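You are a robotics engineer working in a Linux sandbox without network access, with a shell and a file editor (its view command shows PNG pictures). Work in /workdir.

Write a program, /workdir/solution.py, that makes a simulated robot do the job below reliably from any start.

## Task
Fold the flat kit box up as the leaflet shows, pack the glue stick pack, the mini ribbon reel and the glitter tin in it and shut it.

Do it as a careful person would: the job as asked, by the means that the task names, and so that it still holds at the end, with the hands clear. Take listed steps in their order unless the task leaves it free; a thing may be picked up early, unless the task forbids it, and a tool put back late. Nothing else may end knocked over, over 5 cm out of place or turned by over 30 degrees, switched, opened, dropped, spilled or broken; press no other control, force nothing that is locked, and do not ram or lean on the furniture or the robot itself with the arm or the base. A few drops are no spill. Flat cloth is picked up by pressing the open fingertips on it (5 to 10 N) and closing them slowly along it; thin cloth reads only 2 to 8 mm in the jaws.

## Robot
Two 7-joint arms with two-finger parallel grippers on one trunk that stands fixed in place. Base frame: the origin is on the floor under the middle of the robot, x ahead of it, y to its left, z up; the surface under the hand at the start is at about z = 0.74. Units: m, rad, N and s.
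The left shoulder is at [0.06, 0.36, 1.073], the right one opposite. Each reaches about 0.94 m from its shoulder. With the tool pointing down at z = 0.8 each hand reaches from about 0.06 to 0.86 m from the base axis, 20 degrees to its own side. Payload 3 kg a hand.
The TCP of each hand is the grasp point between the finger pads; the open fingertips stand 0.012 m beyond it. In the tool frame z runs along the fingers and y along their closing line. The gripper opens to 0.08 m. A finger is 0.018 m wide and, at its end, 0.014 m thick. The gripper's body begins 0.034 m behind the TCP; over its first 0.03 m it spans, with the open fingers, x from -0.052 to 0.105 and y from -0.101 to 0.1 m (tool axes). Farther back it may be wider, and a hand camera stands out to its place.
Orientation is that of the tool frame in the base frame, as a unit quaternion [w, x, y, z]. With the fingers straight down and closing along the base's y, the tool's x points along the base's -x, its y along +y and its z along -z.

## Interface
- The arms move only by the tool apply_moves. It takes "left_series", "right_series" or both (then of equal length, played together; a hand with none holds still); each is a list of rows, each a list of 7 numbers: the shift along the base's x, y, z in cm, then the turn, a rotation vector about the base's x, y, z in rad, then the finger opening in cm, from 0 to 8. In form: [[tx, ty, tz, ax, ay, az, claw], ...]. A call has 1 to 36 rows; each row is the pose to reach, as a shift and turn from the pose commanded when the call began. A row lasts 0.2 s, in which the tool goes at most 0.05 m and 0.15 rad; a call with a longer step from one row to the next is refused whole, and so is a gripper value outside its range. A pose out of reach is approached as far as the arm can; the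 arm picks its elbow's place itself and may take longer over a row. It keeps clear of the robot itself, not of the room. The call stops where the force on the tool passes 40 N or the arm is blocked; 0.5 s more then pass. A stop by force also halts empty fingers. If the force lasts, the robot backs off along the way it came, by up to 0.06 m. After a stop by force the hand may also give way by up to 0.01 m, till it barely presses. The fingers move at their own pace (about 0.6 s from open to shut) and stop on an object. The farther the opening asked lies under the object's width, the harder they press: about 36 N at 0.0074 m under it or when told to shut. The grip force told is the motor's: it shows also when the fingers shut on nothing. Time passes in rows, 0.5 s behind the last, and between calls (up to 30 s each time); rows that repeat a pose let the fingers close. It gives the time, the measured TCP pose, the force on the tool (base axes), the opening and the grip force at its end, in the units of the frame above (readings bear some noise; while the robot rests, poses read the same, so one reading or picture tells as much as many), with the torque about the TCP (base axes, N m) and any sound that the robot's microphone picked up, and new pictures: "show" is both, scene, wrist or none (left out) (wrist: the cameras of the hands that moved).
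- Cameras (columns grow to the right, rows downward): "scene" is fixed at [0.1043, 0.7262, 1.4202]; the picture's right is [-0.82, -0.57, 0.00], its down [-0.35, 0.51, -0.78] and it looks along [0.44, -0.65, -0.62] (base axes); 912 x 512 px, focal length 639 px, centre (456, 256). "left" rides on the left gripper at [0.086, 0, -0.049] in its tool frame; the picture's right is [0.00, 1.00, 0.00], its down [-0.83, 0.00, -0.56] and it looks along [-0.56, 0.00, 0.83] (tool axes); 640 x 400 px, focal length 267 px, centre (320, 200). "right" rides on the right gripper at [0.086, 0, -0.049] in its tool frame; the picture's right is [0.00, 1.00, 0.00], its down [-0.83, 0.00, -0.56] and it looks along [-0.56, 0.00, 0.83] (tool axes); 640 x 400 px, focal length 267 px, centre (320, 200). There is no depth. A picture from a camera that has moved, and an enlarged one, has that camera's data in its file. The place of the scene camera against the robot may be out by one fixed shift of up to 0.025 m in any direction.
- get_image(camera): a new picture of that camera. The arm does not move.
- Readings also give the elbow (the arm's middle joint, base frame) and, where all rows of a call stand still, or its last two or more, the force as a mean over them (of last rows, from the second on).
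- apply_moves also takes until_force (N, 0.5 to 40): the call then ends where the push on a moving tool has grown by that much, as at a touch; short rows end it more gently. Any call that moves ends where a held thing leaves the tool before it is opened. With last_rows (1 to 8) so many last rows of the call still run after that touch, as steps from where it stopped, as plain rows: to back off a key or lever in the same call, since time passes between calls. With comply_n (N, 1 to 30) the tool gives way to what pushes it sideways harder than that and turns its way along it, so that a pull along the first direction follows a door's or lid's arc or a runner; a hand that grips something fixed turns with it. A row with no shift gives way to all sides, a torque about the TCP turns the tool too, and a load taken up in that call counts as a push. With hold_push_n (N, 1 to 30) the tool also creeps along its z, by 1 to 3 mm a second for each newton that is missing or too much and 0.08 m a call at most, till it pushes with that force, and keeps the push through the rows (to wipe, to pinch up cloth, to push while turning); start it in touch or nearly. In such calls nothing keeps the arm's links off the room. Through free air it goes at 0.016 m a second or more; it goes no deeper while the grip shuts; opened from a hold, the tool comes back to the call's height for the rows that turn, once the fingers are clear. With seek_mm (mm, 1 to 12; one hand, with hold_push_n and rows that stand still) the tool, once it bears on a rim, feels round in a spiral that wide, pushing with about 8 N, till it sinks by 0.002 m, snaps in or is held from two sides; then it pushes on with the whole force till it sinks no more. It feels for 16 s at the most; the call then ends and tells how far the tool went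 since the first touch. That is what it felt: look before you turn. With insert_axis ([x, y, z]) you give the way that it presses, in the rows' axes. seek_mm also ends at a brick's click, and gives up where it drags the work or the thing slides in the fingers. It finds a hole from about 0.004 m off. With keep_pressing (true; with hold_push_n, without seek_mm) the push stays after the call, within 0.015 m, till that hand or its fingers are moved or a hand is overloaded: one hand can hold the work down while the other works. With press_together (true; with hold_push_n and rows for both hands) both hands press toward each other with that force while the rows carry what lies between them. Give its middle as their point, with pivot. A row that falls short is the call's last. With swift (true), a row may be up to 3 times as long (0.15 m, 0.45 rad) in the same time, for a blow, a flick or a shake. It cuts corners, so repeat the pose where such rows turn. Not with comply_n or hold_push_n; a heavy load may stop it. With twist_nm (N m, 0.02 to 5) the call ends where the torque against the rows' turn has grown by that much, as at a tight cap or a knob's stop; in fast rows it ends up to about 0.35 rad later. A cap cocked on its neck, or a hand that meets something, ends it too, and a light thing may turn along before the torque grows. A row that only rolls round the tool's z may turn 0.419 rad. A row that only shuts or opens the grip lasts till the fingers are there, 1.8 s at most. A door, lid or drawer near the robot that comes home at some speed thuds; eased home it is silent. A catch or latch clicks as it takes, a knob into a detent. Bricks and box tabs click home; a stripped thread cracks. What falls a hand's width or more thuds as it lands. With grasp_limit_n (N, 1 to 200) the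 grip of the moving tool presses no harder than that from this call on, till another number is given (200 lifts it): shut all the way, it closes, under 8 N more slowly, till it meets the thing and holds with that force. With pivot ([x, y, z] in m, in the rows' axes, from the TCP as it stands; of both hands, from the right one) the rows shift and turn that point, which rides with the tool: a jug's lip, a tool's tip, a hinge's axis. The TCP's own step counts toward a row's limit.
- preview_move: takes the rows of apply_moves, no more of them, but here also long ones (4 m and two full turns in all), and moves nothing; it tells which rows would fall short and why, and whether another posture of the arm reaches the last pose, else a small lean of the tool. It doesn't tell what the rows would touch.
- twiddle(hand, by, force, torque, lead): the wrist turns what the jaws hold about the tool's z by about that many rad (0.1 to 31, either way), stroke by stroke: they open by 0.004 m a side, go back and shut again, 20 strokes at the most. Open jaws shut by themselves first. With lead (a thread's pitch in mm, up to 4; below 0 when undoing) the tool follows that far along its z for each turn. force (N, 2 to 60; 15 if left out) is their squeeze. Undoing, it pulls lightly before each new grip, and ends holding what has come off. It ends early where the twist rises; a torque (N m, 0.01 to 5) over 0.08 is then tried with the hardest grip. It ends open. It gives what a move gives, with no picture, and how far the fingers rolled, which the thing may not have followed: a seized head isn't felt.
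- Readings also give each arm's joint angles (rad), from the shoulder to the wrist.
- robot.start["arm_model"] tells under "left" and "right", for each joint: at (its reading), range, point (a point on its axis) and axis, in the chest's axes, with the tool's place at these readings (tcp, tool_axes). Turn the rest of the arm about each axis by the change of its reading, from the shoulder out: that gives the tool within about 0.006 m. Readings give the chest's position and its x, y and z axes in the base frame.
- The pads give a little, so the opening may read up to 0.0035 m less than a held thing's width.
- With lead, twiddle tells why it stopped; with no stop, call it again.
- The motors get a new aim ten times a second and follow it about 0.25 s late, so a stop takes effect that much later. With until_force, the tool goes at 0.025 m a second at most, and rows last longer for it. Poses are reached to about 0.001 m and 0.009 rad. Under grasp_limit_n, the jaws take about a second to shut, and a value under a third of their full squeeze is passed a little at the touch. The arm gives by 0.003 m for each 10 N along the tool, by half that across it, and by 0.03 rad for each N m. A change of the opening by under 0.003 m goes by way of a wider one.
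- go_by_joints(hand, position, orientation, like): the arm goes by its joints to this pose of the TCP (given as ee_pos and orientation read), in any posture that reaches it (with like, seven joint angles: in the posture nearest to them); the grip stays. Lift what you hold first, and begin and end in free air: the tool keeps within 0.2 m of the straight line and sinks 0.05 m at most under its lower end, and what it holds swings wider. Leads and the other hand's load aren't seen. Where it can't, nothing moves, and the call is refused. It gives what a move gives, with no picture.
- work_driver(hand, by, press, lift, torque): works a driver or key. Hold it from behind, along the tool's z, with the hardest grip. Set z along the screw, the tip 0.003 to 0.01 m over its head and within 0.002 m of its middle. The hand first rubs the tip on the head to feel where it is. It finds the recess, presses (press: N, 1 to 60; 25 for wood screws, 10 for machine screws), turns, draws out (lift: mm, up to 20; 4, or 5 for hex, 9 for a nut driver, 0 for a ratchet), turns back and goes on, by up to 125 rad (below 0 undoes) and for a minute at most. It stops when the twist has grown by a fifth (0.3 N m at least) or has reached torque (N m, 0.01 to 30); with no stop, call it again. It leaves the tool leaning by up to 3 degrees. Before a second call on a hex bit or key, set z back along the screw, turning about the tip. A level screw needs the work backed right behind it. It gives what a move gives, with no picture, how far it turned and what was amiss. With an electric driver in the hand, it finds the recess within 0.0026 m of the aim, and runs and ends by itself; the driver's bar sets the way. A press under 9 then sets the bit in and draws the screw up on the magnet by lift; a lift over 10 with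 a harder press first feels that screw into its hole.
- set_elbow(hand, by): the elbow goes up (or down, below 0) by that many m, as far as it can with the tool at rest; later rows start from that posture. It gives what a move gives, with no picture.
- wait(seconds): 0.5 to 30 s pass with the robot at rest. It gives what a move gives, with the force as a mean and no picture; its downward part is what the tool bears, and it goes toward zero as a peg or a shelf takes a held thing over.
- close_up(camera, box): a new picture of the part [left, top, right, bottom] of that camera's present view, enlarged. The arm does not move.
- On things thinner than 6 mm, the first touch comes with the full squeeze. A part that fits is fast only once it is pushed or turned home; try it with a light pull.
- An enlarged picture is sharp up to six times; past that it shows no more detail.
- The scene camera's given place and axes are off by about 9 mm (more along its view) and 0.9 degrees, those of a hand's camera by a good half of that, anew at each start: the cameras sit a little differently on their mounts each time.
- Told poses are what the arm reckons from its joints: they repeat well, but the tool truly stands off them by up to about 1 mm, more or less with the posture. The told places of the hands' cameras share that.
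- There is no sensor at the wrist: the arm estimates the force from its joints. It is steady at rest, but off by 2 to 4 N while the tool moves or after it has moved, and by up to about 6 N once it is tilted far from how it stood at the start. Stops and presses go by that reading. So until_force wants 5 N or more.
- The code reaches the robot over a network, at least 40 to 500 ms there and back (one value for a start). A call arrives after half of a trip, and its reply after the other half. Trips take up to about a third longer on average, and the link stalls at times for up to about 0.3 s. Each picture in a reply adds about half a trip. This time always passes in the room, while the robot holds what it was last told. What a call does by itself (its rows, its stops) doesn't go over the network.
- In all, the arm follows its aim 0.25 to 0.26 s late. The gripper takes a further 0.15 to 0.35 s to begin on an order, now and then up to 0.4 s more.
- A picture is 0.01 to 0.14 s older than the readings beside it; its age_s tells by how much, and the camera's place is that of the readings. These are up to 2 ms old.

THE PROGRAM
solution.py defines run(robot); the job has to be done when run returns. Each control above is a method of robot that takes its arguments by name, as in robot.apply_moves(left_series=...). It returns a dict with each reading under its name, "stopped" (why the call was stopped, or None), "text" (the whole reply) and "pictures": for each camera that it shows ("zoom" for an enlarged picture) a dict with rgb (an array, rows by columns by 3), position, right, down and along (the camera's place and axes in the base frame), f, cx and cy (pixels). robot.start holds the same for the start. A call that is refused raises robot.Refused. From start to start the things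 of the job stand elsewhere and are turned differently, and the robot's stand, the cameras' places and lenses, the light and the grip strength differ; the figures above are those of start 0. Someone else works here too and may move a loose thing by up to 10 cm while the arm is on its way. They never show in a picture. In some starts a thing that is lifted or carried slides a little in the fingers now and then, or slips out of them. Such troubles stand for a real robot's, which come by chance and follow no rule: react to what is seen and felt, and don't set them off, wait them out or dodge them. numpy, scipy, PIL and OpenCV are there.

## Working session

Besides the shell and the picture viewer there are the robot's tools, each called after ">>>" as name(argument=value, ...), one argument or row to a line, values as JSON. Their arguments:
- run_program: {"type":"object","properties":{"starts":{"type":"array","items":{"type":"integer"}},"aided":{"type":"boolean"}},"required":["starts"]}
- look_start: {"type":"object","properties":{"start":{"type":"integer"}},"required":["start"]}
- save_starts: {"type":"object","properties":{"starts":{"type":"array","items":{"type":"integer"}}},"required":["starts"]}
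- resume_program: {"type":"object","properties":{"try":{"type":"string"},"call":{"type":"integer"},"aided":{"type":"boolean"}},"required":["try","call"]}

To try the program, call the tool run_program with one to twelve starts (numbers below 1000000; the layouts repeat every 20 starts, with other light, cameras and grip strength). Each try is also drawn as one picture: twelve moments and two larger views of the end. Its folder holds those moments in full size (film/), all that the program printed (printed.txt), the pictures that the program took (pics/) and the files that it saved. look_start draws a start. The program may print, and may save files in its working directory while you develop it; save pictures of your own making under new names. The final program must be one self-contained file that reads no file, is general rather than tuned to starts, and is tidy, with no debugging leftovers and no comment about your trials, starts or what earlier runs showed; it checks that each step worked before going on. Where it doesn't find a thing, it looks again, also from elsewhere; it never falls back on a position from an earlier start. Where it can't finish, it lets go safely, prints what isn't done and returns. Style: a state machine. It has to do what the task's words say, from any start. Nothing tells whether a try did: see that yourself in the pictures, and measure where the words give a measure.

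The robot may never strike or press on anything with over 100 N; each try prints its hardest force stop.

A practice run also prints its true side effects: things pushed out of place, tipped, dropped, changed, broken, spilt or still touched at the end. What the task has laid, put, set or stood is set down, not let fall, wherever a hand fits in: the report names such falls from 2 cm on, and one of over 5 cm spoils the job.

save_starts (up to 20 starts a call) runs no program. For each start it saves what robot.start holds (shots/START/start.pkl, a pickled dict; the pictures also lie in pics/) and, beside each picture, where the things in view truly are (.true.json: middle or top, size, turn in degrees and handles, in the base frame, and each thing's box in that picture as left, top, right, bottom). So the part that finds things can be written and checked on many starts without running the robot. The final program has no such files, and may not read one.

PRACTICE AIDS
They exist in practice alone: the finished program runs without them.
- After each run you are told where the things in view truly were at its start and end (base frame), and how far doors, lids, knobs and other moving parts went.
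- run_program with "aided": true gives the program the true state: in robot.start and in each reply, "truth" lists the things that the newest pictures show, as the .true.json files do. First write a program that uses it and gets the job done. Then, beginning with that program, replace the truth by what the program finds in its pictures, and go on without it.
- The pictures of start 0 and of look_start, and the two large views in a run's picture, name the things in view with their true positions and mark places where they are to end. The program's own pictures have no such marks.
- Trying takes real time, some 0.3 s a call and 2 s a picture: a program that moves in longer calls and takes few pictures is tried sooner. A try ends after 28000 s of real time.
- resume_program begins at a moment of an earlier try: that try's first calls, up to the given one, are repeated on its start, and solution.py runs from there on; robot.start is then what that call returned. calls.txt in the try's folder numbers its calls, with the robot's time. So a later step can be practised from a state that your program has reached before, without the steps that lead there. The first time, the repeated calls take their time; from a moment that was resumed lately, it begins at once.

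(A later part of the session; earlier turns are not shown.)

```bash
cd /workdir; sed -n 420,740p prog/c_job.py
```

```text
            arm.follow(DEEP_PINCH.shifted(lift * Z).opened(26), STAY, STAY)
        if not 7 < arm.width < 12:
            raise Failed("the inner wall did not come down")
        return "lock_tabs"

    def lock_tabs(self):
        """Holds the inner wall lightly, so that its tabs stand over their slots, and bears on it with the palm."""
        arm, clicks = self.right, self.rig.clicks
        self.left.rise(100)
        for w in (8.7, 9.3, 8.3, 9.0, 8.7):
            arm.follow(DEEP_PINCH.opened(14), STAY, STAY)
            arm.follow(Pose(w=w), STAY, STAY)
            arm.press(16)
            arm.press(29)
            log('  palm')
            arm.follow(arm.aim.shifted(5 * Z), STAY, step=4)
            arm.settle()
            if self.rig.clicks > clicks:
                break
            arm.follow(DEEP_PINCH, STAY, STAY, STAY)
        else:
            self.locate(self.left, LID_VIEW, shapes=(FRONT_LOCKED,))
            self.hold_back_ears()
            arm.release()
            raise Failed("the tabs did not click into their slots")
        arm.follow(Pose(w=36), STAY)
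        arm.rise(65)
        self.angles.update(FRONT_LOCKED)
        return "seat_tabs"

    def press_wall_top(self):
        """Presses on the doubled wall, which drives its tabs right home; tells whether it stands as high as it should."""
        arm, on_top = self.right, tip((0, -76, 51), tool(-X), 0)
        if arm.aim.tip[2] > 100:
            arm.fly(on_top.shifted(60 * Z))
        arm.follow(on_top.shifted(25 * Z), STAY, STAY, on_top.shifted(6 * Z))
        arm.touch(-Z, 15)
        arm.press(29)
        height = arm.aim.tip[2]
        log('  top %.1f' % height)
        arm.rise(70)
        return 44 < height < 52

    def seat_tabs(self):
        self.locate(self.left, LID_VIEW)
        return "back_wall" if self.press_wall_top() else "inner_wall"

    # ---- the back wall and the lid's flap and wings

    def raise_lid(self, length):
        """Tips the box to get a finger under the flat lid's end, and stands the back wall up."""
        def at(back, lean, lid=0, beyond=0):
            slope = max(back + lid, 90 - lean)
            point = on_panel(on_lid(back, lid, length + beyond), Y, slope, -20, 0)
            return tip(point, tool(Y, lean), 30, -FINGER_EDGE)

        self.left.fly(tip((0, length + 170, 130), tool(Y, 30), 30, -FINGER_EDGE))
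        self.right.follow(self.held.turned(-83 * Y, X, 7), STAY, step=10)
        self.left.follow(at(8, 35, beyond=40), at(8, 35, beyond=3), at(12, 35), step=20)
        self.right.follow(self.held, step=10)
        self.left.follow(at(15, 38), at(20, 42), at(25, 45), *[at(a, 45) for a in range(30, 91, 10)],
                         at(90, 45, 10), at(90, 45, 20), STAY,
                         at(90, 45, 10), *[at(a, 45) for a in range(90, 49, -10)], at(45, 45, beyond=40), step=20)

    def back_wall(self):
        self.locate(self.right, LONG_VIEW, {"back wall": (0, 60), "flap": (0, 60)})
        self.pinch_front_wall()
        self.square_up(self.place_for_lid, self.pinch_front_wall)
        if self.angles["back wall"] < 25:
            self.locate(self.left, LID_VIEW)
            self.raise_lid(LID + FLAP)
        return "flap"

    def flap(self):
        """Hooks the flap, pinches it and folds it square while taking the lid down to the table."""
        arm = self.left

        def at(back, angle, slant=90, **spread):
            edge = on_panel(on_lid(0, 0, LID, 0), Y, angle, FLAP)
            return astride(edge, Y, angle, slant, tool(-X), **spread).turned(BACK_HINGE, X, back)

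        bent = min(self.angles["flap"], 35) if self.angles["flap"] > 15 else 0
        wide = [at(back, bent, 48 + bent, depth=8, gap=24, w=50) for back in (64, 55, 45, 35, 25)]
        arm.fly(wide[0])
        arm.follow(*wide[1:], at(25, bent, 48 + bent, gap=6, w=35), at(25, bent, 48 + bent), STAY, step=20)
        arm.follow(*[at(25, a, 48 + a) for a in np.linspace(bent, 42, 7)[1:]], STAY, STAY, step=8)
        if not 1 < arm.width < 10:
            raise Failed("the flap is not between the fingers")
        arm.follow(*[at(25 * (95 - a) / 53, a) for a in range(50, 96, 9)], STAY, step=12)
        if not 1 < arm.width < 10:
            raise Failed("the flap slipped out of the fingers")
        arm.follow(at(0, 80), at(1, 70), at(1, 70, gap=15, w=45), STAY, step=10)
        arm.rise(90)
        self.angles.update({"back wall": 4, "lid": 0, "flap": 47})
        return "wings"

    def fold_wing(self, side, pivot):
        """Rolls the box to bring a wing off the table, folds it up in a pinch and presses it flat."""
        arm, outward = self.left, side * X
        bent = min(self.angles[f"{SIDES[side]} wing"], 35) if self.angles[f"{SIDES[side]} wing"] > 15 else 0

        def rolled(pose, roll):
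            return pose.turned(-pivot * outward, Y, -side * roll)

        def at(roll, angle, slant=90, **spread):
            edge = on_panel(np.array([82 * side, 230, 1.5]), outward, angle, WING)
            return rolled(astride(edge, outward, angle, slant, tool(Y, 10), edge=4, **spread), roll)

        def over(x, z, w=40, y=220, lean=0):
            return tip((side * (82 + x), y, z), tool(Y, lean), w, 0, outward)

        arm.fly(at(38, bent, 48 + bent, depth=-40, gap=6, w=60))
        self.right.follow(*[rolled(self.held, roll) for roll in np.linspace(0, 38, 5)], STAY)
        arm.follow(at(38, bent, 48 + bent, gap=6, w=60), at(38, bent, 48 + bent, gap=2, w=35), at(38, bent, 48 + bent),
                   STAY, step=20)
        arm.follow(*[at(38, a, 48 + a) for a in np.linspace(bent, 42, 7)[1:]], STAY, STAY, step=8)
        if not 1 < arm.width < 10:
            raise Failed("the wing is not between the fingers")
        angles = (50, 60, 70, 80, 90, 100, 108)
        self.rig.follow({arm: [at(max(0, 80 - a), a) for a in angles],
                         self.right: [rolled(self.held, max(0, 80 - a)) for a in angles]}, step=12)
        arm.follow(at(0, 95), at(0, 80), over(14, 25, 45, 226, 10), over(32, 31, 60, 226, 10), over(32, 35, 60),
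                   step=10)
        self.right.press(28)
        arm.follow(over(0, 35, 60), over(-10, 33), over(-18, 27), over(-24, 19), over(-28, 11), over(-30, 4), STAY,
                   step=4)
        arm.follow(over(-31, 15), over(-26, 26), over(-15, 36), over(0, 42), over(10, 45), over(10, 100), step=10)
        self.right.ease(16)
        self.right.follow(self.held, STAY)

    def wings(self):
        self.locate(self.left, LID_END_VIEW, {"back wall": (0, 16), "near wing": (0, 116), "far wing": (0, 116)})
        self.pinch_front_wall()
        if self.square_up(self.place_for_lid, self.pinch_front_wall):
            return "wings"
        for side, pivot in ((NEAR, 120), (FAR, 88)):
            if self.angles[f"{SIDES[side]} wing"] < 78:
                self.fold_wing(side, pivot)
                self.angles[f"{SIDES[side]} wing"] = 90
                return "wings"
        return "open_lid"

    def open_lid(self):
        self.pinch_front_wall()
        self.raise_lid(LID)
        self.angles.update({"back wall": 36, "lid": 4})
        self.left.fly(LEFT_ASIDE)
        return "pack"

    # ---- packing

    def pack(self):
        view = self.locate(self.right, TOP_VIEW, {"back wall": (0, 60)})
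        if self.angles["back wall"] < 24:
            return "open_lid"
        frame = self.rig.frame
        floor = frame.origin + CARD * Z
        inside = {name: view.find(thing, floor, 64) for name, thing in THINGS.items()}
        for name, seen in inside.items():
            if not seen and name not in self.unpacked:
                inside[name] = self.find(name, [(camera_at((-40, 0, 230), -Y, -22), floor)], 64)
        self.unpacked = [name for name, seen in inside.items() if not seen]
        astray = [name for name, seen in inside.items()
                  if seen and not THINGS[name].lies_well(frame.to_local(seen[0]), seen[1] - frame.yaw)]
        if not astray and not self.unpacked:
            return "crease_lid"
        name = (astray or self.unpacked)[0]
        self.pick_up(name, inside[name][0] if astray else self.seek(name))
        self.set_down(THINGS[name])
        self.unpacked = [other for other in self.unpacked if other != name]
        return "pack"

    def find(self, name, looks, reach):
        """Looks for a thing from one pose after the other, each with the place to search around."""
        for pose, around in looks:
            seen = self.right.look(pose).find(THINGS[name], around, reach)
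            if seen:
                return seen
        return None

    def seek(self, name):
        """Looks over the right half of the table for a thing."""
        places = [np.array([x, y, TABLE_HEIGHT + CARD])
                  for x, y in ((500, -220), (500, -20), (590, -340), (370, -340), (610, -120), (360, -100))]
        seen = self.find(name, [(self.rig.frame.pose_to_local(camera_at(place + [-30, 0, 340], -X, -22)), place)
                                for place in places], 260)
        if not seen:
            raise Failed(f"the {name} is not to be seen")
        return seen[0]

    def pick_up(self, name, place):
        """Looks at the thing from straight above and once more from just over it, and grips it."""
        arm, thing, frame = self.right, THINGS[name], self.rig.frame
        for aside in ([-15, 0, 230], [25, -60, 230]):
            view = arm.look(camera_at(frame.to_local(place) + aside, -X, -22))
            seen = view.find(thing, place, 130)
            if seen:
                break
        else:
            raise Failed(f"the {name} has gone from its place")
        place, yaw = seen
        choices = [wrap(yaw - 225, 180) + 225] if thing.length else range(150, 316, 15)
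        camera = min(choices, key=lambda angle: view.clutter(place, thing.width, heading(angle + 90))
                     + abs(angle - 210) / 1500)
        R = tool(heading(camera - frame.yaw))
        seen = arm.look(tip(frame.to_local(place) + 85 * Z, R, 80)).find(thing, place, 20)
        if not seen or np.linalg.norm(seen[0] - place) > 9:
            raise Failed(f"the {name} has been moved")
        grasp = tip(frame.to_local(place) + 5 * Z, R, thing.width + 18)
        arm.follow(grasp.shifted(24 * Z), STAY)
        if arm.follow(grasp, step=5, until_force=8):
            arm.follow(arm.aim.shifted(Z))
        if arm.aim.tip[2] > 17:
            raise Failed(f"the fingers did not get down beside the {name}")
        arm.follow(Pose(w=thing.width - 9), STAY, STAY, STAY)
        if abs(arm.width - thing.width) > 5:
            raise Failed(f"the {name} is not between the fingers")
        arm.job = "thing"

    def set_down(self, thing):
        """Carries the thing low over the table and the front wall, and stands it on the box's floor."""
        arm, (x, y) = self.right, thing.spot
        R, w, over = tool(-Y if thing.length else unit(-X - Y)), arm.aim.w, arm.aim.tip[2] - 8
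        way = [arm.aim.shifted(26 * Z)]
        if np.abs(arm.aim.tip[:2]).max() > 85:
            way += [tip((x, -175, over + 34), R, w), tip((x, -150, over + 61), R, w), tip((x, y, over + 61), R, w)]
        arm.follow(*way, tip((x, y, over + 34), R, w), step=20, carrying=True)
        arm.follow(tip((x, y, over + 3), R, w), step=4, until_force=6, carrying=True)
        arm.follow(arm.aim.shifted(Z).opened(thing.width + 7), STAY, STAY, STAY)
        arm.rise(100)

    # ---- shutting

    def hold_wall_top(self):
        self.right.land(tip((0, -78, 48), tool(-Y, 49), 70, FINGER_EDGE))
        self.right.press(12)
        self.right.job = "wall top"

    def crease_lid(self):
        """Bends the lid's own crease, so that the lid comes to stand steeply over the box."""
        self.locate(self.right, TOP_VIEW, {"back wall": (0, 60)})
        self.hold_wall_top()

        def under_end(back, beyond=0):
            return tip(on_panel(on_lid(back, 0, LID + beyond), Y, max(back, 45), -20, 0), tool(Y, 45), 30, -FINGER_EDGE)

        def on_back(back, lid, clear=0):
            return tip(on_lid(back, lid, LID - 20, 1.5 + clear), tool(Y, 45), 30, -FINGER_EDGE)

        low = min(28, self.angles["back wall"] - 4)
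        self.left.fly(under_end(low, 45))
        self.left.follow(under_end(low), under_end(35), under_end(45), *[on_back(a, 5) for a in range(50, 91, 10)],
                         *[on_back(90, a) for a in (15, 24, 32, 40, 48)], STAY, on_back(90, 40), on_back(75, 32),
                         on_back(60, 28), on_back(45, 24), on_back(30, 20, 10), step=20)
        self.angles.update(LID_OPEN)
        return "shut"

    def shut(self):
        """The left fingers hold the back wall up and the lid down; the right ones tuck the flap in."""
        def behind(back, lid, tilt, r=93, clear=0):
            return tip(on_lid(back, lid, r, 1.5 + clear), tool(-X, 0, Y, tilt), 80, 0, -Y, 13)

        def clamp(slope, clear=0):
            return tip((0, 83.5 + clear, 40), tool(-X, 0, Y, slope + 5), 80, 0, Y)

        def tucker(point):
            return tip(point, tool(-Y, 30), 70, -FINGER_EDGE)

        def on_flap(slope, angle, clear=0):
            return tucker(on_panel(on_lid(90, 90 - slope, LID, 0), Y, 180 - slope + angle, 23, 1.5 + clear))

        if not self.right.job:
            self.hold_wall_top()
        self.left.fly(behind(40, 22, 48, 100, 50))
        self.left.follow(behind(40, 22, 48), behind(55, 25, 50), behind(70, 30, 50), behind(85, 38, 50), step=20)
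        self.left.follow(clamp(42, 1), step=15)
        self.right.follow(self.right.aim.shifted(9 * Z), self.right.aim.shifted([0, -70, 12]))
        self.right.settle()
        self.right.job = None
        self.left.follow(clamp(35), clamp(27), STAY, step=15)
        self.right.follow(tucker((0, -150, 75)), tucker((0, -135, 135)), on_flap(27, 45, 12), step=20)
        tuck = ((25, 65), (23, 85), (20, 100), (17, 108), (17, 108), (14, 109))
        self.rig.follow({self.right: [on_flap(*stage) for stage in tuck],
                         self.left: [clamp(slope) for slope, _ in tuck]}, step=4)
        log('  tuck %.0f' % self.left.force[2])
        self.left.follow(clamp(11), clamp(9), STAY, step=3)
        log('  tuck %.0f' % self.left.force[2])
        self.right.follow(tucker((0, -90, 66)), tucker((0, -140, 100)), step=10)
        self.left.follow(clamp(6), clamp(3), clamp(1), STAY, step=3)
        log('  tuck %.0f' % self.left.force[2])
        self.left.follow(clamp(2, 5), clamp(6, 8))
        self.left.rise(100)
        self.angles.update(LID_SHUT)
        return "inspect"

    def lid_slope(self):
        self.locate(self.right, FRONT_VIEW, {"lid": (10, 96)}, (LID_OPEN, LID_SHUT))
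        log('  slope', 180 - self.angles["back wall"] - self.angles["lid"])
        return 180 - self.angles["back wall"] - self.angles["lid"]

    def inspect(self):
        """Presses the lid's front edge and the wall before it level, and looks whether the lid stays down."""
        self.left.fly(LEFT_ASIDE)
        if self.lid_slope() > 20:
            return "shut"
        if not self.press_wall_top() or self.lid_slope() > 6:
            raise Failed("the lid stands ajar")
        return "done"


def run(robot):
    Job(robot).run()
```

```bash
cd /workdir; cat prog/b_vision.py; cat prog/d_dev.py; cat prog/vt.py; cat prog/mk; cat /tmp/sub.py; cat dev/L2
```

```text
# ---------------------------------------------------------------- the box's model

CARD = 3.0
NEAR, FAR = -1, 1
FRONT, BACK = -1, 1
SIDES = {NEAR: "near", FAR: "far"}
ENDS = {FRONT: "front", BACK: "back"}


class Panel:
    """A panel of the flat blank. Its outline begins and ends at the crease it hangs on."""

    def __init__(self, parent, outline, creases=()):
        self.parent, self.creases = parent, creases   # creases: {edge's number: the panel beyond it}
        self.outline = np.array([(x, y, CARD / 2) for x, y in outline])
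        self.middle = self.outline.mean(0)
        self.axis = unit(self.outline[-1] - self.outline[0])
        if np.cross(self.axis, self.middle - self.outline[0])[2] < 0:
            self.axis = -self.axis


def mirrored(half):
    return [*half, *[(-x, y) for x, y in reversed(half)]]


PANELS = {
    "floor": Panel(None, mirrored([(86.5, -81.5), (86.5, 81.5)]),
                   {0: "far side", 1: "back wall", 2: "near side", 3: "front wall"}),
    "front wall": Panel("floor", mirrored([(87.6, -81.5), (87.6, -126.5)]), {1: "wall top"}),
    "wall top": Panel("front wall", mirrored([(84, -126.5), (84, -133.5)]), {1: "inner wall"}),
    "inner wall": Panel("wall top", mirrored([(83.5, -133.5), (81, -176.5), (65, -176.5), (63, -180), (32, -180), (30, -176.5)])),
    "back wall": Panel("floor", mirrored([(86.5, 81.5), (86.5, 126.5)]), {1: "lid"}),
    "lid": Panel("back wall", mirrored([(82, 126.5), (82, 279)]), {0: "far wing", 1: "flap", 2: "near wing"}),
    "flap": Panel("lid", mirrored([(77.7, 279), (65.7, 316.7)])),
}
for sign, side_name in SIDES.items():
    for part, hung_on, corners, beyond in (
            ("side", "floor", [(86.5, -78.5), (131.5, -78.5), (131.5, 78.5), (86.5, 78.5)],
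             {0: f"{side_name} front ear", 2: f"{side_name} back ear"}),
            ("front ear", f"{side_name} side", [(90, -78.5), (90, -137.5), (119.7, -137.5), (129.7, -117.5), (129.7, -78.5)], {}),
            ("back ear", f"{side_name} side", [(90, 78.5), (90, 130.7), (119.7, 130.7), (129.7, 110.7), (129.7, 78.5)], {}),
            ("wing", "lid", [(82, 132.7), (96, 138.2), (107.6, 152.3), (119.2, 175), (119.2, 259.3), (82, 273.3)], {})):
        PANELS[f"{side_name} {part}"] = Panel(hung_on, [(sign * x, y) for x, y in corners], beyond)


def hanging_on(name):
    """The panel and all that moves with it."""
    return [name] + [other for child, panel in PANELS.items() if panel.parent == name for other in hanging_on(child)]


class Edges(NamedTuple):
    """Points along the panels' edges, in the box's frame."""
    points: np.ndarray
    along: np.ndarray
    outward: np.ndarray
    flat: np.ndarray   # whether the point lies on a cut edge against the table
    panel: np.ndarray

    def only(self, chosen):
        return Edges(*(field[chosen] for field in self))


def placements(angles):
    """For each panel, the rotation and the shift that take it from the flat blank to its place."""
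    placed = {"floor": (np.eye(3), np.zeros(3))}
    for name in hanging_on("floor")[1:]:
        panel = PANELS[name]
        (R, shift), turn = placed[panel.parent], rotation(panel.axis, angles[name])
        placed[name] = R @ turn, shift + R @ (panel.outline[0] - turn @ panel.outline[0])
    return placed


def visible_edges(angles, eye, names=PANELS, spacing=4):
    """The cut and folded edges of the named panels that no other panel hides from the eye."""
    placed, parts = placements(angles), [(*np.zeros((3, 0, 3)), np.zeros(0, bool), np.zeros(0, str))]
    for name in names:
        panel, (R, shift) = PANELS[name], placed[name]
        face = np.sign((eye - shift - R @ panel.middle) @ R[:, 2])
        creases = {len(panel.outline) - 1: name, **dict(panel.creases)}
        for number, (a, b) in enumerate(zip(panel.outline, np.roll(panel.outline, -1, 0))):
            fold = angles[creases[number]] if number in creases else None
            count = int(np.linalg.norm(b - a) // spacing)
            if count == 0 or (fold is not None and (fold < 30 or creases[number] != name)):
                continue
            along = unit(b - a)
            outward = np.cross(along, Z) * np.sign(np.cross(along, Z) @ (a - panel.middle))
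            flat = fold is None and R[2, 2] > 0.8
            corner = face * CARD / 2 * (Z - np.tan(np.radians(min(fold or 0, 90) / 2)) * outward)
            if fold is None and not flat and (eye - shift - R @ a) @ R @ outward > 0:
                corner = -corner   # the flutes show, and the outline lies beyond them
            points = (a + corner + np.outer((np.arange(count) + 0.5) / count, b - a)) @ R.T + shift
            parts.append((points, *(np.repeat([field], count, 0) for field in (R @ along, R @ outward, flat)),
                          np.full(count, name)))
    edges = Edges(*map(np.concatenate, zip(*parts)))
    hidden = edges.points[:, 2] < -3
    for name, (R, shift) in placed.items():
        outline = PANELS[name].outline
        origin, ends = (eye - shift) @ R, (edges.points - shift) @ R
        depth = np.sign(origin[2] - CARD / 2) * (CARD / 2 - ends[:, 2])
        through = ends + (origin - ends) * (depth / (depth + abs(origin[2] - CARD / 2) + 1e-9))[:, None]
        hidden |= (edges.panel != name) & (depth > 0.5) & np.all((through > outline.min(0) - 1) & (through < outline.max(0) + 1), axis=1)
    return edges.only(~hidden)


class Thing(NamedTuple):
    """A thing to be packed. It is gripped across its width; a round one has no length."""
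    width: float
    length: float
    height: float
    hole: float
    tint: tuple   # its colour is where log red, green and blue, weighted so, sum to more than the last number
    spot: tuple   # its place in the box

    def outline(self, yaw):
        """Points round its top's edge, from its top's middle, and the edge's direction at each."""
        if not self.length:
            rim = np.array([size / 2 * heading(angle) for size, step in ((self.width, 15), (self.hole, 45)) if size
                            for angle in range(0, 360, step)])
            return rim, np.cross(Z, rim) / 10
        a, b = self.length / 2, self.width / 2
        half = [(x * a, b, 0) for x in np.linspace(-0.85, 0.85, 7)] + [(a, y * b, 0) for y in np.linspace(-0.6, 0.6, 5)]
        along = 7 * [X] + 5 * [Y]
        return np.r_[half, -np.array(half)] @ rotation(Z, yaw).T, np.array(2 * along) @ rotation(Z, yaw).T

    def lies_well(self, place, yaw):
        return np.linalg.norm(place[:2] - self.spot) < 10 and (not self.length or abs(wrap(yaw - 90, 180)) < 15)


THINGS = {"mini ribbon reel": Thing(52, 0, 18, 8.5, (-1, 0, 1, -0.35), (38, -24)),
          "glitter tin": Thing(46, 0, 18, 0, (1, -1, 0, 0.45), (40, 31)),
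          "glue stick pack": Thing(34, 104, 17, 0, (-1, 1, 0, 0.25), (-30, 5))}


# ---------------------------------------------------------------- seeing

FINGER_IN_PICTURE = np.array([(0, 400), (0, 385), (130, 300), (165, 268), (222, 268), (222, 355), (130, 400)])


def lookup(image, pixels):
    """The image's values at an array of [column, row] places; zero outside it."""
    table = np.ascontiguousarray(pixels, np.float32).reshape(-1, pixels.shape[-2], 2)
    return cv2.remap(image, table, None, cv2.INTER_LINEAR).reshape(*pixels.shape[:-1], -1)


def grid(reach, step):
    offsets = np.arange(-reach, reach + step / 2, step)
    return np.array([(x, y, 0) for x in offsets for y in offsets])


class View:
    """One picture of a hand's camera, taken with the jaws wide open."""

    def __init__(self, picture, arm, other_hand):
        self.arm, self.logs = arm, np.log(picture["rgb"].astype(np.float32) + 6)
        self.told_place = 1000 * np.array(picture["position"])
        self.told_axes = Rotation.from_matrix(np.array([picture[key] for key in ("right", "down", "along")]).T)
        self.f, self.centre = picture["f"], np.array([picture["cx"], picture["cy"]]) - 0.5
        red, green, _ = np.moveaxis(self.logs, -1, 0)
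        self.redness, self.brightness = red - green, (red + green) / 2
        self.clear = self.mask_hands(other_hand)
        self.slopes_at = {}

    @property
    def camera(self):
        """The camera's place and axes, with its mount's error taken out."""
        mount = self.arm.mount
        return (self.told_place + self.told_axes.apply(mount[:3]),
                (self.told_axes * Rotation.from_rotvec(np.radians(mount[3:6]))).as_matrix())

    def project(self, points):
        place, axes = self.camera
        local = (points - place) @ axes
        return self.centre + self.f * local[..., :2] / np.maximum(local[..., 2:], 20)

    def mask_hands(self, hand):
        clear = np.ones(self.logs.shape[:2], np.float32)
        blocks = [((-26, 26), (-103, 103), (-130, -32)), ((-54, 107), (-22, 22), (-130, -45)),
                  ((-11, 11), (-hand.w / 2 - 22, hand.w / 2 + 22), (-34, 14))]
        outlines = [self.project(hand.p + np.array(list(itertools.product(*block))) @ hand.R.T) for block in blocks]
        for outline in (*outlines, FINGER_IN_PICTURE, FINGER_IN_PICTURE * [-1, 1] + [clear.shape[1], 0]):
            cv2.fillConvexPoly(clear, cv2.convexHull(outline.astype(np.int32)), 0)
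        return cv2.erode(clear, np.ones((5, 5)), borderValue=0)

    def slopes(self, blur):
        """The slopes of redness and of brightness, scaled so that a plain edge gives about 1."""
        if blur not in self.slopes_at:
            planes = []
            for plane, step in ((self.redness, 0.05), (self.brightness, 0.2)):
                down, right = np.gradient(cv2.GaussianBlur(plane, (0, 0), blur))
                planes += [slope * self.clear * 2.5 * np.hypot(blur, 0.8) / step for slope in (right, down)]
            self.slopes_at[blur] = np.dstack(planes).astype(np.float32)
        return self.slopes_at[blur]

    def edges(self, frame, angles, names=PANELS, spacing=4):
        edges = visible_edges(angles, frame.to_local(self.camera[0]), names, spacing)
        if len(edges.points) == 0:
            return edges
        return edges.only(lookup(self.clear, self.project(frame.to_base(edges.points)))[:, 0] > 0.5)

    def trace(self, frame, edges):
        """The edges' pixels, and their normals in the picture, which point off the card."""
        pixels, ahead, beside = (self.project(frame.to_base(edges.points + step))
                                 for step in (0, edges.along, edges.outward))
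        normals = (ahead - pixels)[:, ::-1] * [1, -1]
        normals *= np.sign(np.sum(normals * (beside - pixels), 1, keepdims=True) + 1e-9)
        return pixels, normals / (np.linalg.norm(normals, axis=1, keepdims=True) + 1e-9)

    def contrast(self, pixels, normals, flat, blur):
        """How strong an edge lies there. The table is redder than flat card; other edges may go either way."""
        red_x, red_y, bright_x, bright_y = np.moveaxis(lookup(self.slopes(blur), pixels), -1, 0)
        nx, ny = np.moveaxis(normals, -1, 0)
        red, bright = red_x * nx + red_y * ny, bright_x * nx + bright_y * ny
        crosswise = np.hypot(0.5 * (red_y * nx - red_x * ny), bright_y * nx - bright_x * ny)
        return np.where(flat, red, np.maximum(np.hypot(0.5 * red, bright) - crosswise, 0))

    def support(self, frame, edges, blur=1.2):
        """How well the picture bears each point out, up to 1."""
        if len(edges.points) == 0:
            return np.zeros(0)
        return np.tanh(self.contrast(*self.trace(frame, edges), edges.flat, blur))

    def search(self, frame, angles, reach, swing, step):
        """The best of a grid of places and turns of the box around the frame."""
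        eye = frame.to_local(self.camera[0])
        edges = visible_edges(angles, eye, spacing=12)
        blur = round(float(np.clip(0.6 * step * self.f / np.linalg.norm(eye), 1.2, 4)), 1)
        shifts, best = grid(reach, step), []
        for yaw in frame.yaw + np.arange(-swing, swing + 0.01, step / 3):
            turned = frame.placed(*frame.origin[:2], yaw)
            pixels = self.project(turned.to_base(edges.points) + shifts[:, None])
            scores = np.tanh(self.contrast(pixels, self.trace(turned, edges)[1], edges.flat, blur)).sum(1)
            best.append((scores.max(), *(frame.origin + shifts[scores.argmax()])[:2], yaw))
        return frame.placed(*max(best)[1:])

    def match(self, frame, angles, reach):
        """Looks across each edge for its true place; gives a function for the misfit of a frame, in pixels."""
        edges = self.edges(frame, angles)
        pixels, normals = self.trace(frame, edges)
        offsets = np.arange(-reach, reach + 0.1, 0.25)
        profiles = sum(self.contrast(pixels[:, None] + normals[:, None] * offsets[:, None] + slide * normals[:, None, ::-1] * [1, -1],
                                     normals[:, None], edges.flat[:, None], 1.0) for slide in (-1.5, 0, 1.5)) / 3
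        peak = profiles.argmax(1)
        found = pixels + normals * offsets[peak, None]
        weights = np.tanh(np.maximum(profiles.max(1) - 0.3, 0)) * (peak % (len(offsets) - 1) > 0)
        weights *= np.where(edges.flat, 1, 0.3)
        return lambda frame: weights * np.sum(normals * (self.project(frame.to_base(edges.points)) - found), 1)

    def evidence(self, frame, angles):
        """How well the picture bears the whole shape out; edges that fall together count once."""
        edges = self.edges(frame, angles, spacing=2)
        pixels = self.project(frame.to_base(edges.points))
        neighbours = KDTree(pixels).query_ball_point(pixels, 4, return_length=True)
        return np.sum((self.support(frame, edges) - 0.35) / neighbours)

    def angle(self, frame, angles, name, low, high):
        """The angle in that range at which the picture bears a panel out best."""
        return max(np.arange(low, high + 0.1, 2.0), key=lambda angle: self.evidence(frame, {**angles, name: angle}))

    def agreement(self, frame, angles):
        edges = self.edges(frame, angles)
        return self.support(frame, edges).sum() / max(len(edges.points), 100)

    def locate(self, frame, angles, ranges, shapes):
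        """The box's frame and its panels' angles, or None if it does not show near the frame.

        The angles are taken from the shape that fits best; those in `ranges` are then measured.
        """
        found = []
        for reach, swing, step in ((15, 5, 3), (125, 25, 5)):
            placed = fit([self], self.search(frame, angles, reach, swing, step), angles)
            shape = max(({**angles, **shape} for shape in shapes), key=lambda shape: self.evidence(placed, shape))
            for name, (low, high) in ranges.items():
                shape[name] = self.angle(placed, shape, name, low, high)
            placed = fit([self], placed, shape)
            found.append((self.agreement(placed, shape), placed, shape))
            if found[0][0] > 0.58:
                break
        agreement, placed, shape = max(found, key=lambda entry: entry[0])
        return (placed, shape) if agreement > 0.42 else None

    def table_edge(self, y, limit):
        """The x at which the table's front edge shows as the last long step up from the darker floor."""
        xs = np.arange(215, limit, 2.0)
        pixels = self.project(np.array([[(x, y + along, TABLE_HEIGHT) for x in xs] for along in range(-400, 200, 10)]))
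        steps = np.median(lookup(self.slopes(1.5), pixels)[..., 2:] @ unit(pixels[40, -1] - pixels[40, 0]), 0)
        return xs[np.flatnonzero(steps >= steps.max() - 0.4 * abs(steps.max()))[-1]] - 2

    def find(self, thing, around, reach):
        """The place and yaw of a thing near a point on its level, or None if it does not show there.

        Glare and shadows spoil the colour in part, so it is the outline that places a thing.
        """
        paint = self.clear * (self.logs @ np.float32(thing.tint[:3]) > thing.tint[3])

        def best(centres, yaws, blur):
            found = []
            for yaw in yaws if thing.length else [0]:
                rim, along = thing.outline(yaw)
                pixels, ahead, inside = (self.project(centres[:, None] + points) for points in (rim, rim + along, 0.75 * rim))
                normals = (ahead - pixels)[..., ::-1] * [1, -1]
                normals /= np.linalg.norm(normals, axis=-1, keepdims=True) + 1e-9
                edges = np.tanh(self.contrast(pixels, normals, False, blur))
                scores = (edges.mean(1) - 0.5 * edges.std(1)) * np.minimum(4 * lookup(paint, inside).mean((1, 2)), 1)
                found += [(scores[k], yaw, centres[k]) for k in np.argsort(-scores)[:4]]
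            return sorted(found, key=lambda entry: -entry[0])[:4]

        centres = around + thing.height * Z + grid(reach, 3)
        centres = centres[lookup(cv2.GaussianBlur(paint, (0, 0), 15), self.project(centres))[:, 0] > 0.02][:32000]
        if len(centres) == 0:
            return None
        score, yaw, place = max((best(place + grid(5, 0.5), np.arange(yaw - 5, yaw + 5.1), 1.2)[0]
                                 for _, yaw, place in best(centres, range(0, 180, 6), 2.2)), key=lambda entry: entry[0])
        return (place - thing.height * Z, yaw) if score > 0.6 else None

    def clutter(self, place, width, across):
        """How many edges show where the fingers would come down on both sides of a thing."""
        aside = np.cross(across, Z)
        spots = np.array([place + 6 * Z + sign * (width / 2 + out) * across + off * aside
                          for sign in (-1, 1) for out in range(6, 28, 2) for off in range(-12, 13, 2)])
        return np.linalg.norm(lookup(self.slopes(1.2), self.project(spots)), axis=1).mean()


def fit(views, frame, angles, arms=()):
    """Refines the box's frame on the pictures, and with it the mounts of these arms' cameras."""
    spread = np.tile([3, 3, 3, 0.3, 0.3, 0.3], len(arms))

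    def take(values):
        for arm, mount in zip(arms, values[3:].reshape(-1, 6)):
            arm.mount = mount
        return frame.placed(*values[:3])

    values = np.r_[frame.origin[:2], frame.yaw, *(arm.mount for arm in arms)]
    for reach in (12, 8, 6, 4, 3, 2) if arms else (6, 4, 3, 2):
        matches = [view.match(take(values), angles, reach) for view in views]

        def misfit(trial):
            placed = take(trial)
            pixels = np.concatenate([match(placed) for match in matches])
            return np.r_[np.arcsinh(pixels * 6 / reach) * reach / 6, 2 * trial[3:] / spread]

        values = least_squares(misfit, values, max_nfev=15).x
    return take(values)


# ================================================================ DEV
import pickle, os, traceback
np.set_printoptions(precision=1, suppress=True, linewidth=200)
_log = open('log.txt', 'a')
def log(*a):
    _log.write(' '.join(str(x) for x in a) + '\n'); _log.flush()
PIV = {'left side': (-86.5, 0), 'right side': (86.5, 0), 'front wall': (0, -81.5), 'back wall': (0, 81.5)}
SH = {'left side':'L','right side':'R','left front ear':'lf','right front ear':'rf','left back ear':'lb','right back ear':'rb','front wall':'F','wall top':'T','inner wall':'I','back wall':'B','lid':'Lid','left lid wing':'lw','right lid wing':'rw','lid flap':'fl'}
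def tmap(tr): return {t['name'].replace('flat kit box', '').strip(): t for t in tr}
def truth_frame(T):
    c = np.array(T['']['centre']); yaw = np.radians(T['']['yaw']); A = [(0, 0)]; B = [c[:2]]
    for n, q in PIV.items():
        if n in T: A.append(q); B.append(T[n]['pivot'][:2])
    for n, q in {'lid': (0, 126.5), 'lid flap': (0, 279), 'wall top': (0, -126.5), 'inner wall': (0, -133.5)}.items():
        par = {'lid': ['back wall'], 'lid flap': ['back wall', 'lid'], 'wall top': ['front wall'], 'inner wall': ['front wall', 'wall top']}[n]
        if n in T and all(k in T and abs(T[k]['now']) < 1 for k in par): A.append(q); B.append(T[n]['pivot'][:2])
    A = np.array(A); B = np.array(B) * 1000
    if len(A) > 2:
        a = A - A.mean(0); b = B - B.mean(0)
        yaw = np.clip(np.arctan2((a[:, 0] * b[:, 1] - a[:, 1] * b[:, 0]).sum(), (a * b).sum()), yaw - .0087, yaw + .0087)
    R = rotation(Z, np.degrees(yaw))[:2, :2]
    return Frame(*(B.mean(0) - R @ A.mean(0)), np.degrees(yaw))
CALL = [0]
class Count:
    def __init__(s, r): s._r = r
    def __getattr__(s, n):
        v = getattr(s._r, n)
        if n in ('start', 'Refused'): return v
        def f(*a, **k):
            CALL[0] += 1; r = v(*a, **k)
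            if r.get('stopped') and ('until_force' not in k or 'left the' in r['stopped']): log('   stop', CALL[0], r['stopped'].split(';')[0].replace('stopped in ','').replace('the held thing left the tool','slip').replace(' hand','').replace('the force on the tool passed its limit at','F').split('(the rea')[0][:70])
            if 'short by' in r['text']: log('   short', CALL[0], re.findall(r'.*short by.*', r['text'])[0].split('(',1)[1][:100])
            for l in re.findall(r'heard:.*', r['text']): log('   ', CALL[0], l)
            return r
        return f
TN={'left side':'near side','right side':'far side','left front ear':'near front ear','right front ear':'far front ear','left back ear':'near back ear','right back ear':'far back ear','front wall':'front wall','wall top':'wall top','inner wall':'inner wall','back wall':'back wall','lid':'lid','left lid wing':'near wing','right lid wing':'far wing','lid flap':'flap'}
J = [None]
_look = Arm.look
def spy(arm, pose=None):
    v = _look(arm, pose); v.T = J[0].note(arm); return v
Arm.look = spy
_find = View.find
def spyfind(v, thing, around, reach):
    r = _find(v, thing, around, reach); n = [k for k in THINGS if THINGS[k] is thing][0]
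    t = np.array(v.T[n]['centre']) * 1000 if n in v.T else None
    if r and t is not None and np.linalg.norm((r[0] - t)[:2]) > 4: log('  find', CALL[0], n[:4], 'err', (r[0] - t)[:2])
    if not r and t is not None and np.abs(t - around)[:2].max() < reach: log('  find', CALL[0], n[:4], 'MISSED')
    return r
View.find = spyfind
_loc = View.locate
def spyloc(v, frame, angles, ranges, shapes):
    r = _loc(v, frame, angles, ranges, shapes); T = v.T
    if not r: log('  loc', CALL[0], 'NONE'); return r
    f, a = r; o = ''; g = v.agreement(f, a)
    if f.distance(frame) > 14: o += ' moved %s %.1f' % (frame.to_local(f.origin)[:2].round(), f.yaw - frame.yaw)
    if g < .52: o += ' agree %.2f' % g
    if '' in T:
        t = truth_frame(T)
        if f.distance(t) > 4: o += ' ERR %s %.1f' % (t.to_local(f.origin)[:2], f.yaw - t.yaw)
        o += ''.join(f" {SH[k]}={T[k]['now']:.0f}/{a[n]:.0f}" for k, n in TN.items() if k in T and (abs(T[k]['now'] - a[n]) > (6 if n in ranges else 11))) 
    else: o += ''.join(f" {SH[k]}=/{a[n]:.0f}" for k, n in TN.items() if abs(a[n] - angles[n]) > 6)
    if o: log('  loc', CALL[0], o)
    return r
View.locate = spyloc
class Dev(Job):
    state = ''
    def note(s, arm):
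        rep = s.rig.reply; T = tmap(rep.get('truth') or [])
        pic = dict(rep['pictures'][arm.name]); pic['rgb'] = cv2.imencode('.png', pic['rgb'])[1]
        f = s.rig.frame
        pickle.dump(dict(pic=pic, truth=rep.get('truth'), state=s.state, arm=arm.name, angles=dict(s.angles), frame=(*f.origin, f.yaw), mount=arm.mount,
                         hands={a.name: tuple(a.measured) for a in (s.left, s.right)}), open('v%03d.pkl' % CALL[0], 'wb'))
        return T
    def angles_line(s, T):
        return ' '.join(f"{v}={T[k]['now']:.0f}" for k, v in SH.items() if k in T and abs(T[k]['now']) > .6)
    def truth(s):
        T = {}
        for cam in ('left', 'right', 'scene'):
            s.rig.call('get_image', camera=cam); T.update(tmap(s.rig.reply.get('truth') or []))
        return T
    def peek(s, tag):
        T = s.truth()
        d = s.rig.frame.to_local(np.array(T['']['centre']) * 1000) if '' in T else None
        log('  ' + tag, d, s.angles_line(T), 'w%.1f/%.1f' % (s.left.width, s.right.width))
    def run(s):
        state, visits, failures, before = FIRST, Counter(), Counter(), None
        while state not in ('done', LAST):
            visits[state] += 1
            if visits[state] > s.MOST_VISITS or failures[state] >= 3 or sum(failures.values()) > 7: log('GAVE UP', state); break
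            pickle.dump((state, s.rig.frame.origin, s.rig.frame.yaw, s.angles, None, s.edge, s.grip and tuple(s.grip), s.unpacked,
                         [(a.job, tuple(a.target), a.mount, a.bearing, a.sunk) for a in (s.left, s.right)]), open('s_%s_%d.pkl' % (state, CALL[0]), 'wb'))
            log(state if state != before else ' +', CALL[0], 't=%.1f' % s.rig.reply['time']); s.state = before = state
            try: state = getattr(s, state)()
            except Failed as e:
                log('FAILED', CALL[0], e); s.peek('at'); failures[state] += 1; s.let_go(); state = s.RETRY_FROM.get(state, state); before = None
            except Exception: log('CRASH', traceback.format_exc()); break
        s.peek('END ' + state)
def run(robot):
    global FIRST
    j = J[0] = Dev(Count(robot))
    if RESUME:
        CALL[0], data = RESUME[min(RESUME, key=lambda t: abs(t - robot.start['time']))]
        FIRST, o, yaw, j.angles, _, j.edge, grip, j.unpacked, arms = pickle.loads(data)
        j.rig.frame = Frame(o[0], o[1], yaw, o[2]); j.grip = grip and Pose(*grip); j.overview = True
        for a, (job, t, *m) in zip((j.left, j.right), arms): a.job, a.target, (a.mount, a.bearing, a.sunk) = job, Pose(*t), m
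    j.run()
"""offline vision helpers"""
import sys,pickle,glob,time
exec(open('/workdir/prog/a_core.py').read()+open('/workdir/prog/b_vision.py').read())
d=open('/workdir/prog/d_dev.py').read(); exec(d[d.index('PIV ='):d.index('CALL =')])
np.set_printoptions(precision=2,suppress=True,linewidth=200)
TN={'left side':'near side','right side':'far side','left front ear':'near front ear','right front ear':'far front ear','left back ear':'near back ear','right back ear':'far back ear','front wall':'front wall','wall top':'wall top','inner wall':'inner wall','back wall':'back wall','lid':'lid','left lid wing':'near wing','right lid wing':'far wing','lid flap':'flap'}
class A:
    def __init__(s,n): s.name=n; s.mount=np.zeros(6)
def load(run):
    arms={n:A(n) for n in('left','right')}; out=[]; ang=dict.fromkeys(PANELS,0.)
    for f in sorted(glob.glob(run+'/v*.pkl')):
        d=pickle.load(open(f,'rb')); pic=dict(d['pic']); pic['rgb']=cv2.imdecode(pic['rgb'],1)
        v=View(pic,arms[d['arm']],Pose(*d['hands']['left' if d['arm']=='right' else 'right'])); v.d=d; v.rgb=pic['rgb']; v.tag=f.split('/')[-2]+'/'+f.split('/')[-1][:-4]
        T=v.T=tmap(d['truth'] or []); v.tf=truth_frame(T) if '' in T else None
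        ang=dict(ang); ang.update({TN[k]:T[k]['now'] for k in TN if k in T}); v.ta=ang; v.state=d['state']
        v.prior=Frame(*d['frame'][:2],d['frame'][3]); out.append(v)
    return arms,out
FLAT=dict.fromkeys(PANELS,0.)
def draw(v,frame,ang,k=2):
    im=cv2.resize(v.rgb[:,:,::-1].copy(),None,fx=k,fy=k,interpolation=cv2.INTER_CUBIC); e=v.edges(frame,ang); s=v.support(frame,e)
    for p,f,q in zip(v.trace(frame,e)[0],e.flat,s): cv2.circle(im,tuple(int(x) for x in np.round(((p+.5)*k-.5)*16)),16,((0,255,0) if f else (255,255,0)) if q>.35 else (0,0,255),-1,16,4)
    cv2.putText(im,v.tag,(5,18),0,.6,(0,0,255),2); return im
def err(f,t): return np.r_[t.to_local(f.origin)[:2],f.yaw-t.yaw]
def sheet(ims,n=2,path='/tmp/a.png'):
    ims=list(ims)
    while len(ims)%n: ims.append(0*ims[0])
    cv2.imwrite(path,np.vstack([np.hstack(ims[i:i+n]) for i in range(0,len(ims),n)]))
def calibrated(run,calrun=None):
    arms,vs=load(calrun or run); f=vs[2].tf; f=vs[1].search(f,FLAT,12,2,3); f=fit(vs[1:2],f,FLAT); f=fit(vs[1:6],f,FLAT,list(arms.values()))
    if calrun:
        a2,vs=load(run)
        for k in a2: a2[k].mount=arms[k].mount
        return vs
    return vs[6:]
def short(a): return ' '.join(f'{SH[k]}={a[n]:.0f}' for k,n in TN.items() if abs(a[n])>2)
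def loadm(run,state=None):
    out=[]
    for v in load(run)[1]:
        a=A(v.arm.name); a.mount=np.array(v.d['mount']); v.arm=a
        if state is None or v.state in state: out.append(v)
    return out
def one(run,n): return [v for v in loadm(glob.glob(run)[0]) if v.tag.endswith('v%03d'%n)][0]
#!/usr/bin/env python3
"""prog/mk [final] | [FIRST-pickle|-] [LAST]"""
import sys,subprocess
d='/workdir/prog/'; s=''.join(open(d+f).read() for f in('a_core.py','b_vision.py','c_job.py'))
a=sys.argv[1:]
if a[:1]!=['final']:
    import glob,re
    res=None
    if a and a[0]!='-':
        res={}
        for f in sorted(sum((glob.glob(g) for g in a[0].split(',')),[])):
            n=int(f.split('_')[-1][:-4]); run=f.rsplit('/',1)[0]
            t=[float(m[1]) for m in (re.match(r' ?\S+ %d t=([\d.]+)'%n,l) for l in open(run+'/log.txt')) if m][0]
            res[t]=(n,open(f,'rb').read()); print(run,n,t)
    s+='\n'+open(d+'edges.txt').read()+f'RESUME={res!r}\nFIRST="survey"\nLAST={a[1] if len(a)>1 else None!r}\n'+open(d+'d_dev.py').read()
    import os
    if os.environ.get('X'): s+=open(d+os.environ['X']).read()
open('/workdir/solution.py','w').write(s); compile(s,'solution.py','exec')
def sub(p,pairs):
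    p='/workdir/prog/'+p; s=open(p).read()
    for a,b in pairs:
        assert a in s,a
        s=s.replace(a,b)
    open(p,'w').write(s)
def cut(p,a,b,new):
    p='/workdir/prog/'+p; s=open(p).read(); i=s.index(a); j=s.index(b,i); open(p,'w').write(s[:i]+new+s[j:])
#!/bin/bash
/workdir/dev/L ${1:-10} 130 | sed -E 's/ \+ [0-9]+;//g; s/stop [0-9]+ row [0-9]+ \((right|left)\): slip; //g; s/(#[a-z_]+ [0-9]+: )+(#[a-z_]+ [0-9]+:)/\2/g; s/the arm would meet the other arm/meet/g; s/ and 0.0 rad\)//g; s/[0-9]+ click, click; //; s/=== \/workdir\/runs\///'
```

```bash
cd /workdir; for s in 50 43 44; do echo "=== $s"; cut -c1-170 runs/092_start$s/log.txt | grep -v "slip" | awk '/back_ears|inner_wall|lock_tabs|seat|back_wall|flap|wings|open_lid|FAILED| at |loc|top|palm|stop|short|heard/' | tr '\n' ';' | sed 's/  */ /g; s/ t=[0-9.]*//g' | cut -c1-3800; echo; done
```

```text
=== 50
 stop 61 row 8 (right): F 40 N ;back_ears 98; short 133 row 3: the arm would meet the other arm; short by 0.003 m and 0.0 rad); loc 137 L=75/82;inner_wall 189; loc 192 T=7/40 I=20/66;lock_tabs 205; 212 heard: click, click; palm;seat_tabs 215; top 48.5;back_wall 223;flap 240;wings 247; loc 250 ERR [-1.6 -1.5] -1.8; loc 283 agree 0.52 ERR [1.7 4.8] -2.3 B=3/12;open_lid 289; loc 335 B=33/26; loc 351 B=33/26; loc 353 B=33/26; loc 380 Lid=86/94 rw=-8/92; top 48.3; loc 390 Lid=87/94 rw=-10/92;

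=== 43
 stop 73 row 1 (left): the arm was blocked (arm near the other arm);FAILED 73 a move was cut short (stopped in row 1 (left hand): the arm was blocked (arm near the other arm)); at [-2.3 1.2 1. ] L=85 R=3 lf=-10 lb=-10 w80.0/43.2;back_ears 121; short 145 row 3: the arm would meet the other arm; short by 0.003 m and 0.0 rad);inner_wall 201; loc 204 T=4/40 I=22/66; short 218 row 1: the arm can't take that pose from this posture; short by 0.0 m and 0.052 rad);lock_tabs 219; stop 221 row 3 (right): F 40 N ;FAILED 221 a move was cut short (stopped in row 3 (right hand): the force on the tool passed its limit at 40 N (the readings are from after the stop)); at [ 3.1 -8.1 1. ] L=88 R=88 lf=90 rf=90 lb=87 rb=90 F=90 T=70 I=108 w57.9/14.1;inner_wall 233; loc 236 T=70/88 I=108/92;seat_tabs 236; loc 238 T=70/88 I=108/92; top 49.8;back_wall 245; loc 248 T=70/88 I=107/92; loc 255 T=70/88 I=110/92;flap 262;wings 269; loc 272 T=68/88 I=112/92;FAILED 277 the wing is not between the fingers; at [35.3 -1.5 59. ] L=88 R=88 rf=90 lb=87 rb=90 F=90 T=70 I=110 B=14 Lid=8 rw=1 fl=46 w0.0/9.0;wings 291; loc 293 moved [ -7. -22.] -0.4 agree 0.48 F=52/90 T=45/88 I=63/92 lw=0/28 rw=1/10; loc 295 NONE; loc 297 agree 0.50 L=78/94 F=52/90 T=45/88 I=63/92 lw=0/20 rw=1/14; stop 300 row 3 (right): F 40 N ;FAILED 300 a move was cut short (stopped in row 3 (right hand): the force on the tool passed its limit at 40 N (the readings are from after the stop)); at [1.7 3.8 1. ] L=75 R=76 lf=86 rf=85 lb=86 rb=90 F=48 T=48 I=60 B=11 fl=46 w79.7/33.6;wings 312; loc 314 NONE; loc 316 agree 0.45 F=48/90 T=48/88 I=60/92 rw=1/10; stop 319 row 3 (right): F 40 N ;FAILED 319 a move was cut short (stopped in row 3 (right hand): the force on the tool passed its limit at 40 N (the readings are from after the stop)); at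 [0.3 0.5 1. ] L=75 R=75 lf=87 rf=86 lb=86 rb=90 F=44 T=50 I=60 Lid=7 fl=46 w79.7/29.8;GAVE UP wings; END wings [0.3 1.5 1. ] L=75 lf=87 rf=86 F=45 T=49 I=60 Lid=7 rw=1 fl=46 w79.7/79.7;

=== 44
back_ears 95; short 119 row 3: the arm would meet the other arm; short by 0.003 m and 0.0 rad); loc 171 ERR [1.3 3.4] -0.5;inner_wall 175;lock_tabs 191; palm; palm; 214 heard: click, click; palm;seat_tabs 217; loc 220 lb=69/86; top 48.8;back_wall 225; loc 228 lb=69/86; loc 235 lb=69/86;flap 242;wings 249; loc 252 lb=70/86; loc 269 lb=70/86; loc 285 lb=70/86;open_lid 285; loc 299 B=-0/18;open_lid 299; loc 316 T=77/88 B=-0/20;open_lid 316; loc 333 T=76/88 I=103/92 B=-0/24; loc 349 T=76/88 I=103/92 B=-0/24; loc 366 T=76/88 I=103/92 B=0/24; short 376 row 29: joint 1, 2 at its end (1 is at the shoulder); short by 0.019 m and 0.0 rad);FAILED 376 a move was cut short (out of reach); at [-1.5 0.5 1. ] L=89 R=89 lf=90 rf=90 lb=85 rb=92 F=90 T=76 I=103 Lid=41 rw=90 fl=47 w79.6/33.2; short 384 row 29: joint 1, 2 at its end (1 is at the shoulder); short by 0.003 m and 0.0 rad); loc 391 T=76/88 I=103/92 B=0/22;open_lid 391; loc 408 T=75/88 I=104/92 B=-0/24; loc 426 T=75/88 I=104/92 B=0/24; loc 428 T=75/88 I=104/92 B=0/24; stop 441 row 8 (right): F 40 N ;FAILED 443 a move was cut short (stopped in row 8 (right hand): the force on the tool passed its limit at 40 N (the readings are from after the stop)); at [ -2.9 -36.4 2. ] L=89 R=89 lf=90 rf=90 F=90 T=76 I=103 Lid=9 lw=89 rw=90 fl=72 w80.0/69.9; loc 458 moved [ -1. -36.] -0.1 T=76/88 B=-0/38 fl=63/48; loc 460 T=76/88 fl=63/48; stop 468 row 5 (right): F 40 N ;FAILED 470 a move was cut short (stopped in row 5 (right hand): the force on the tool passed its limit at 40 N (the readings are from after the stop)); at [ -1. -25.4 1. ] L=89 R=89 lf=90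 rf=90 F=90 T=77 I=102 Lid=23 lw=89 rw=90 fl=78 w80.0/69.9; loc 485 moved [ -0. -27.] -0.3 B=-1/38 fl=63/48; loc 487 fl=63/48; stop 496 row 2 (left): F 44 N ;FAILED 498 a move was cut short (stopped in row 2 (left hand): the force on the tool passed its limit at 44 N (the readings are from after the stop)); at [ -0.3 -107.1 1. ] L=89 R=89 lf=90 lb=84 rb=92 T=78 I=101 Lid=38 lw=89 rw=90 fl=96 w80.0/69.9; loc 513 moved [ 0. -103.] -1.0 B=-0/38 Lid=22/10 fl=63/48; loc 515 B=-0/38 fl=63/48;
```

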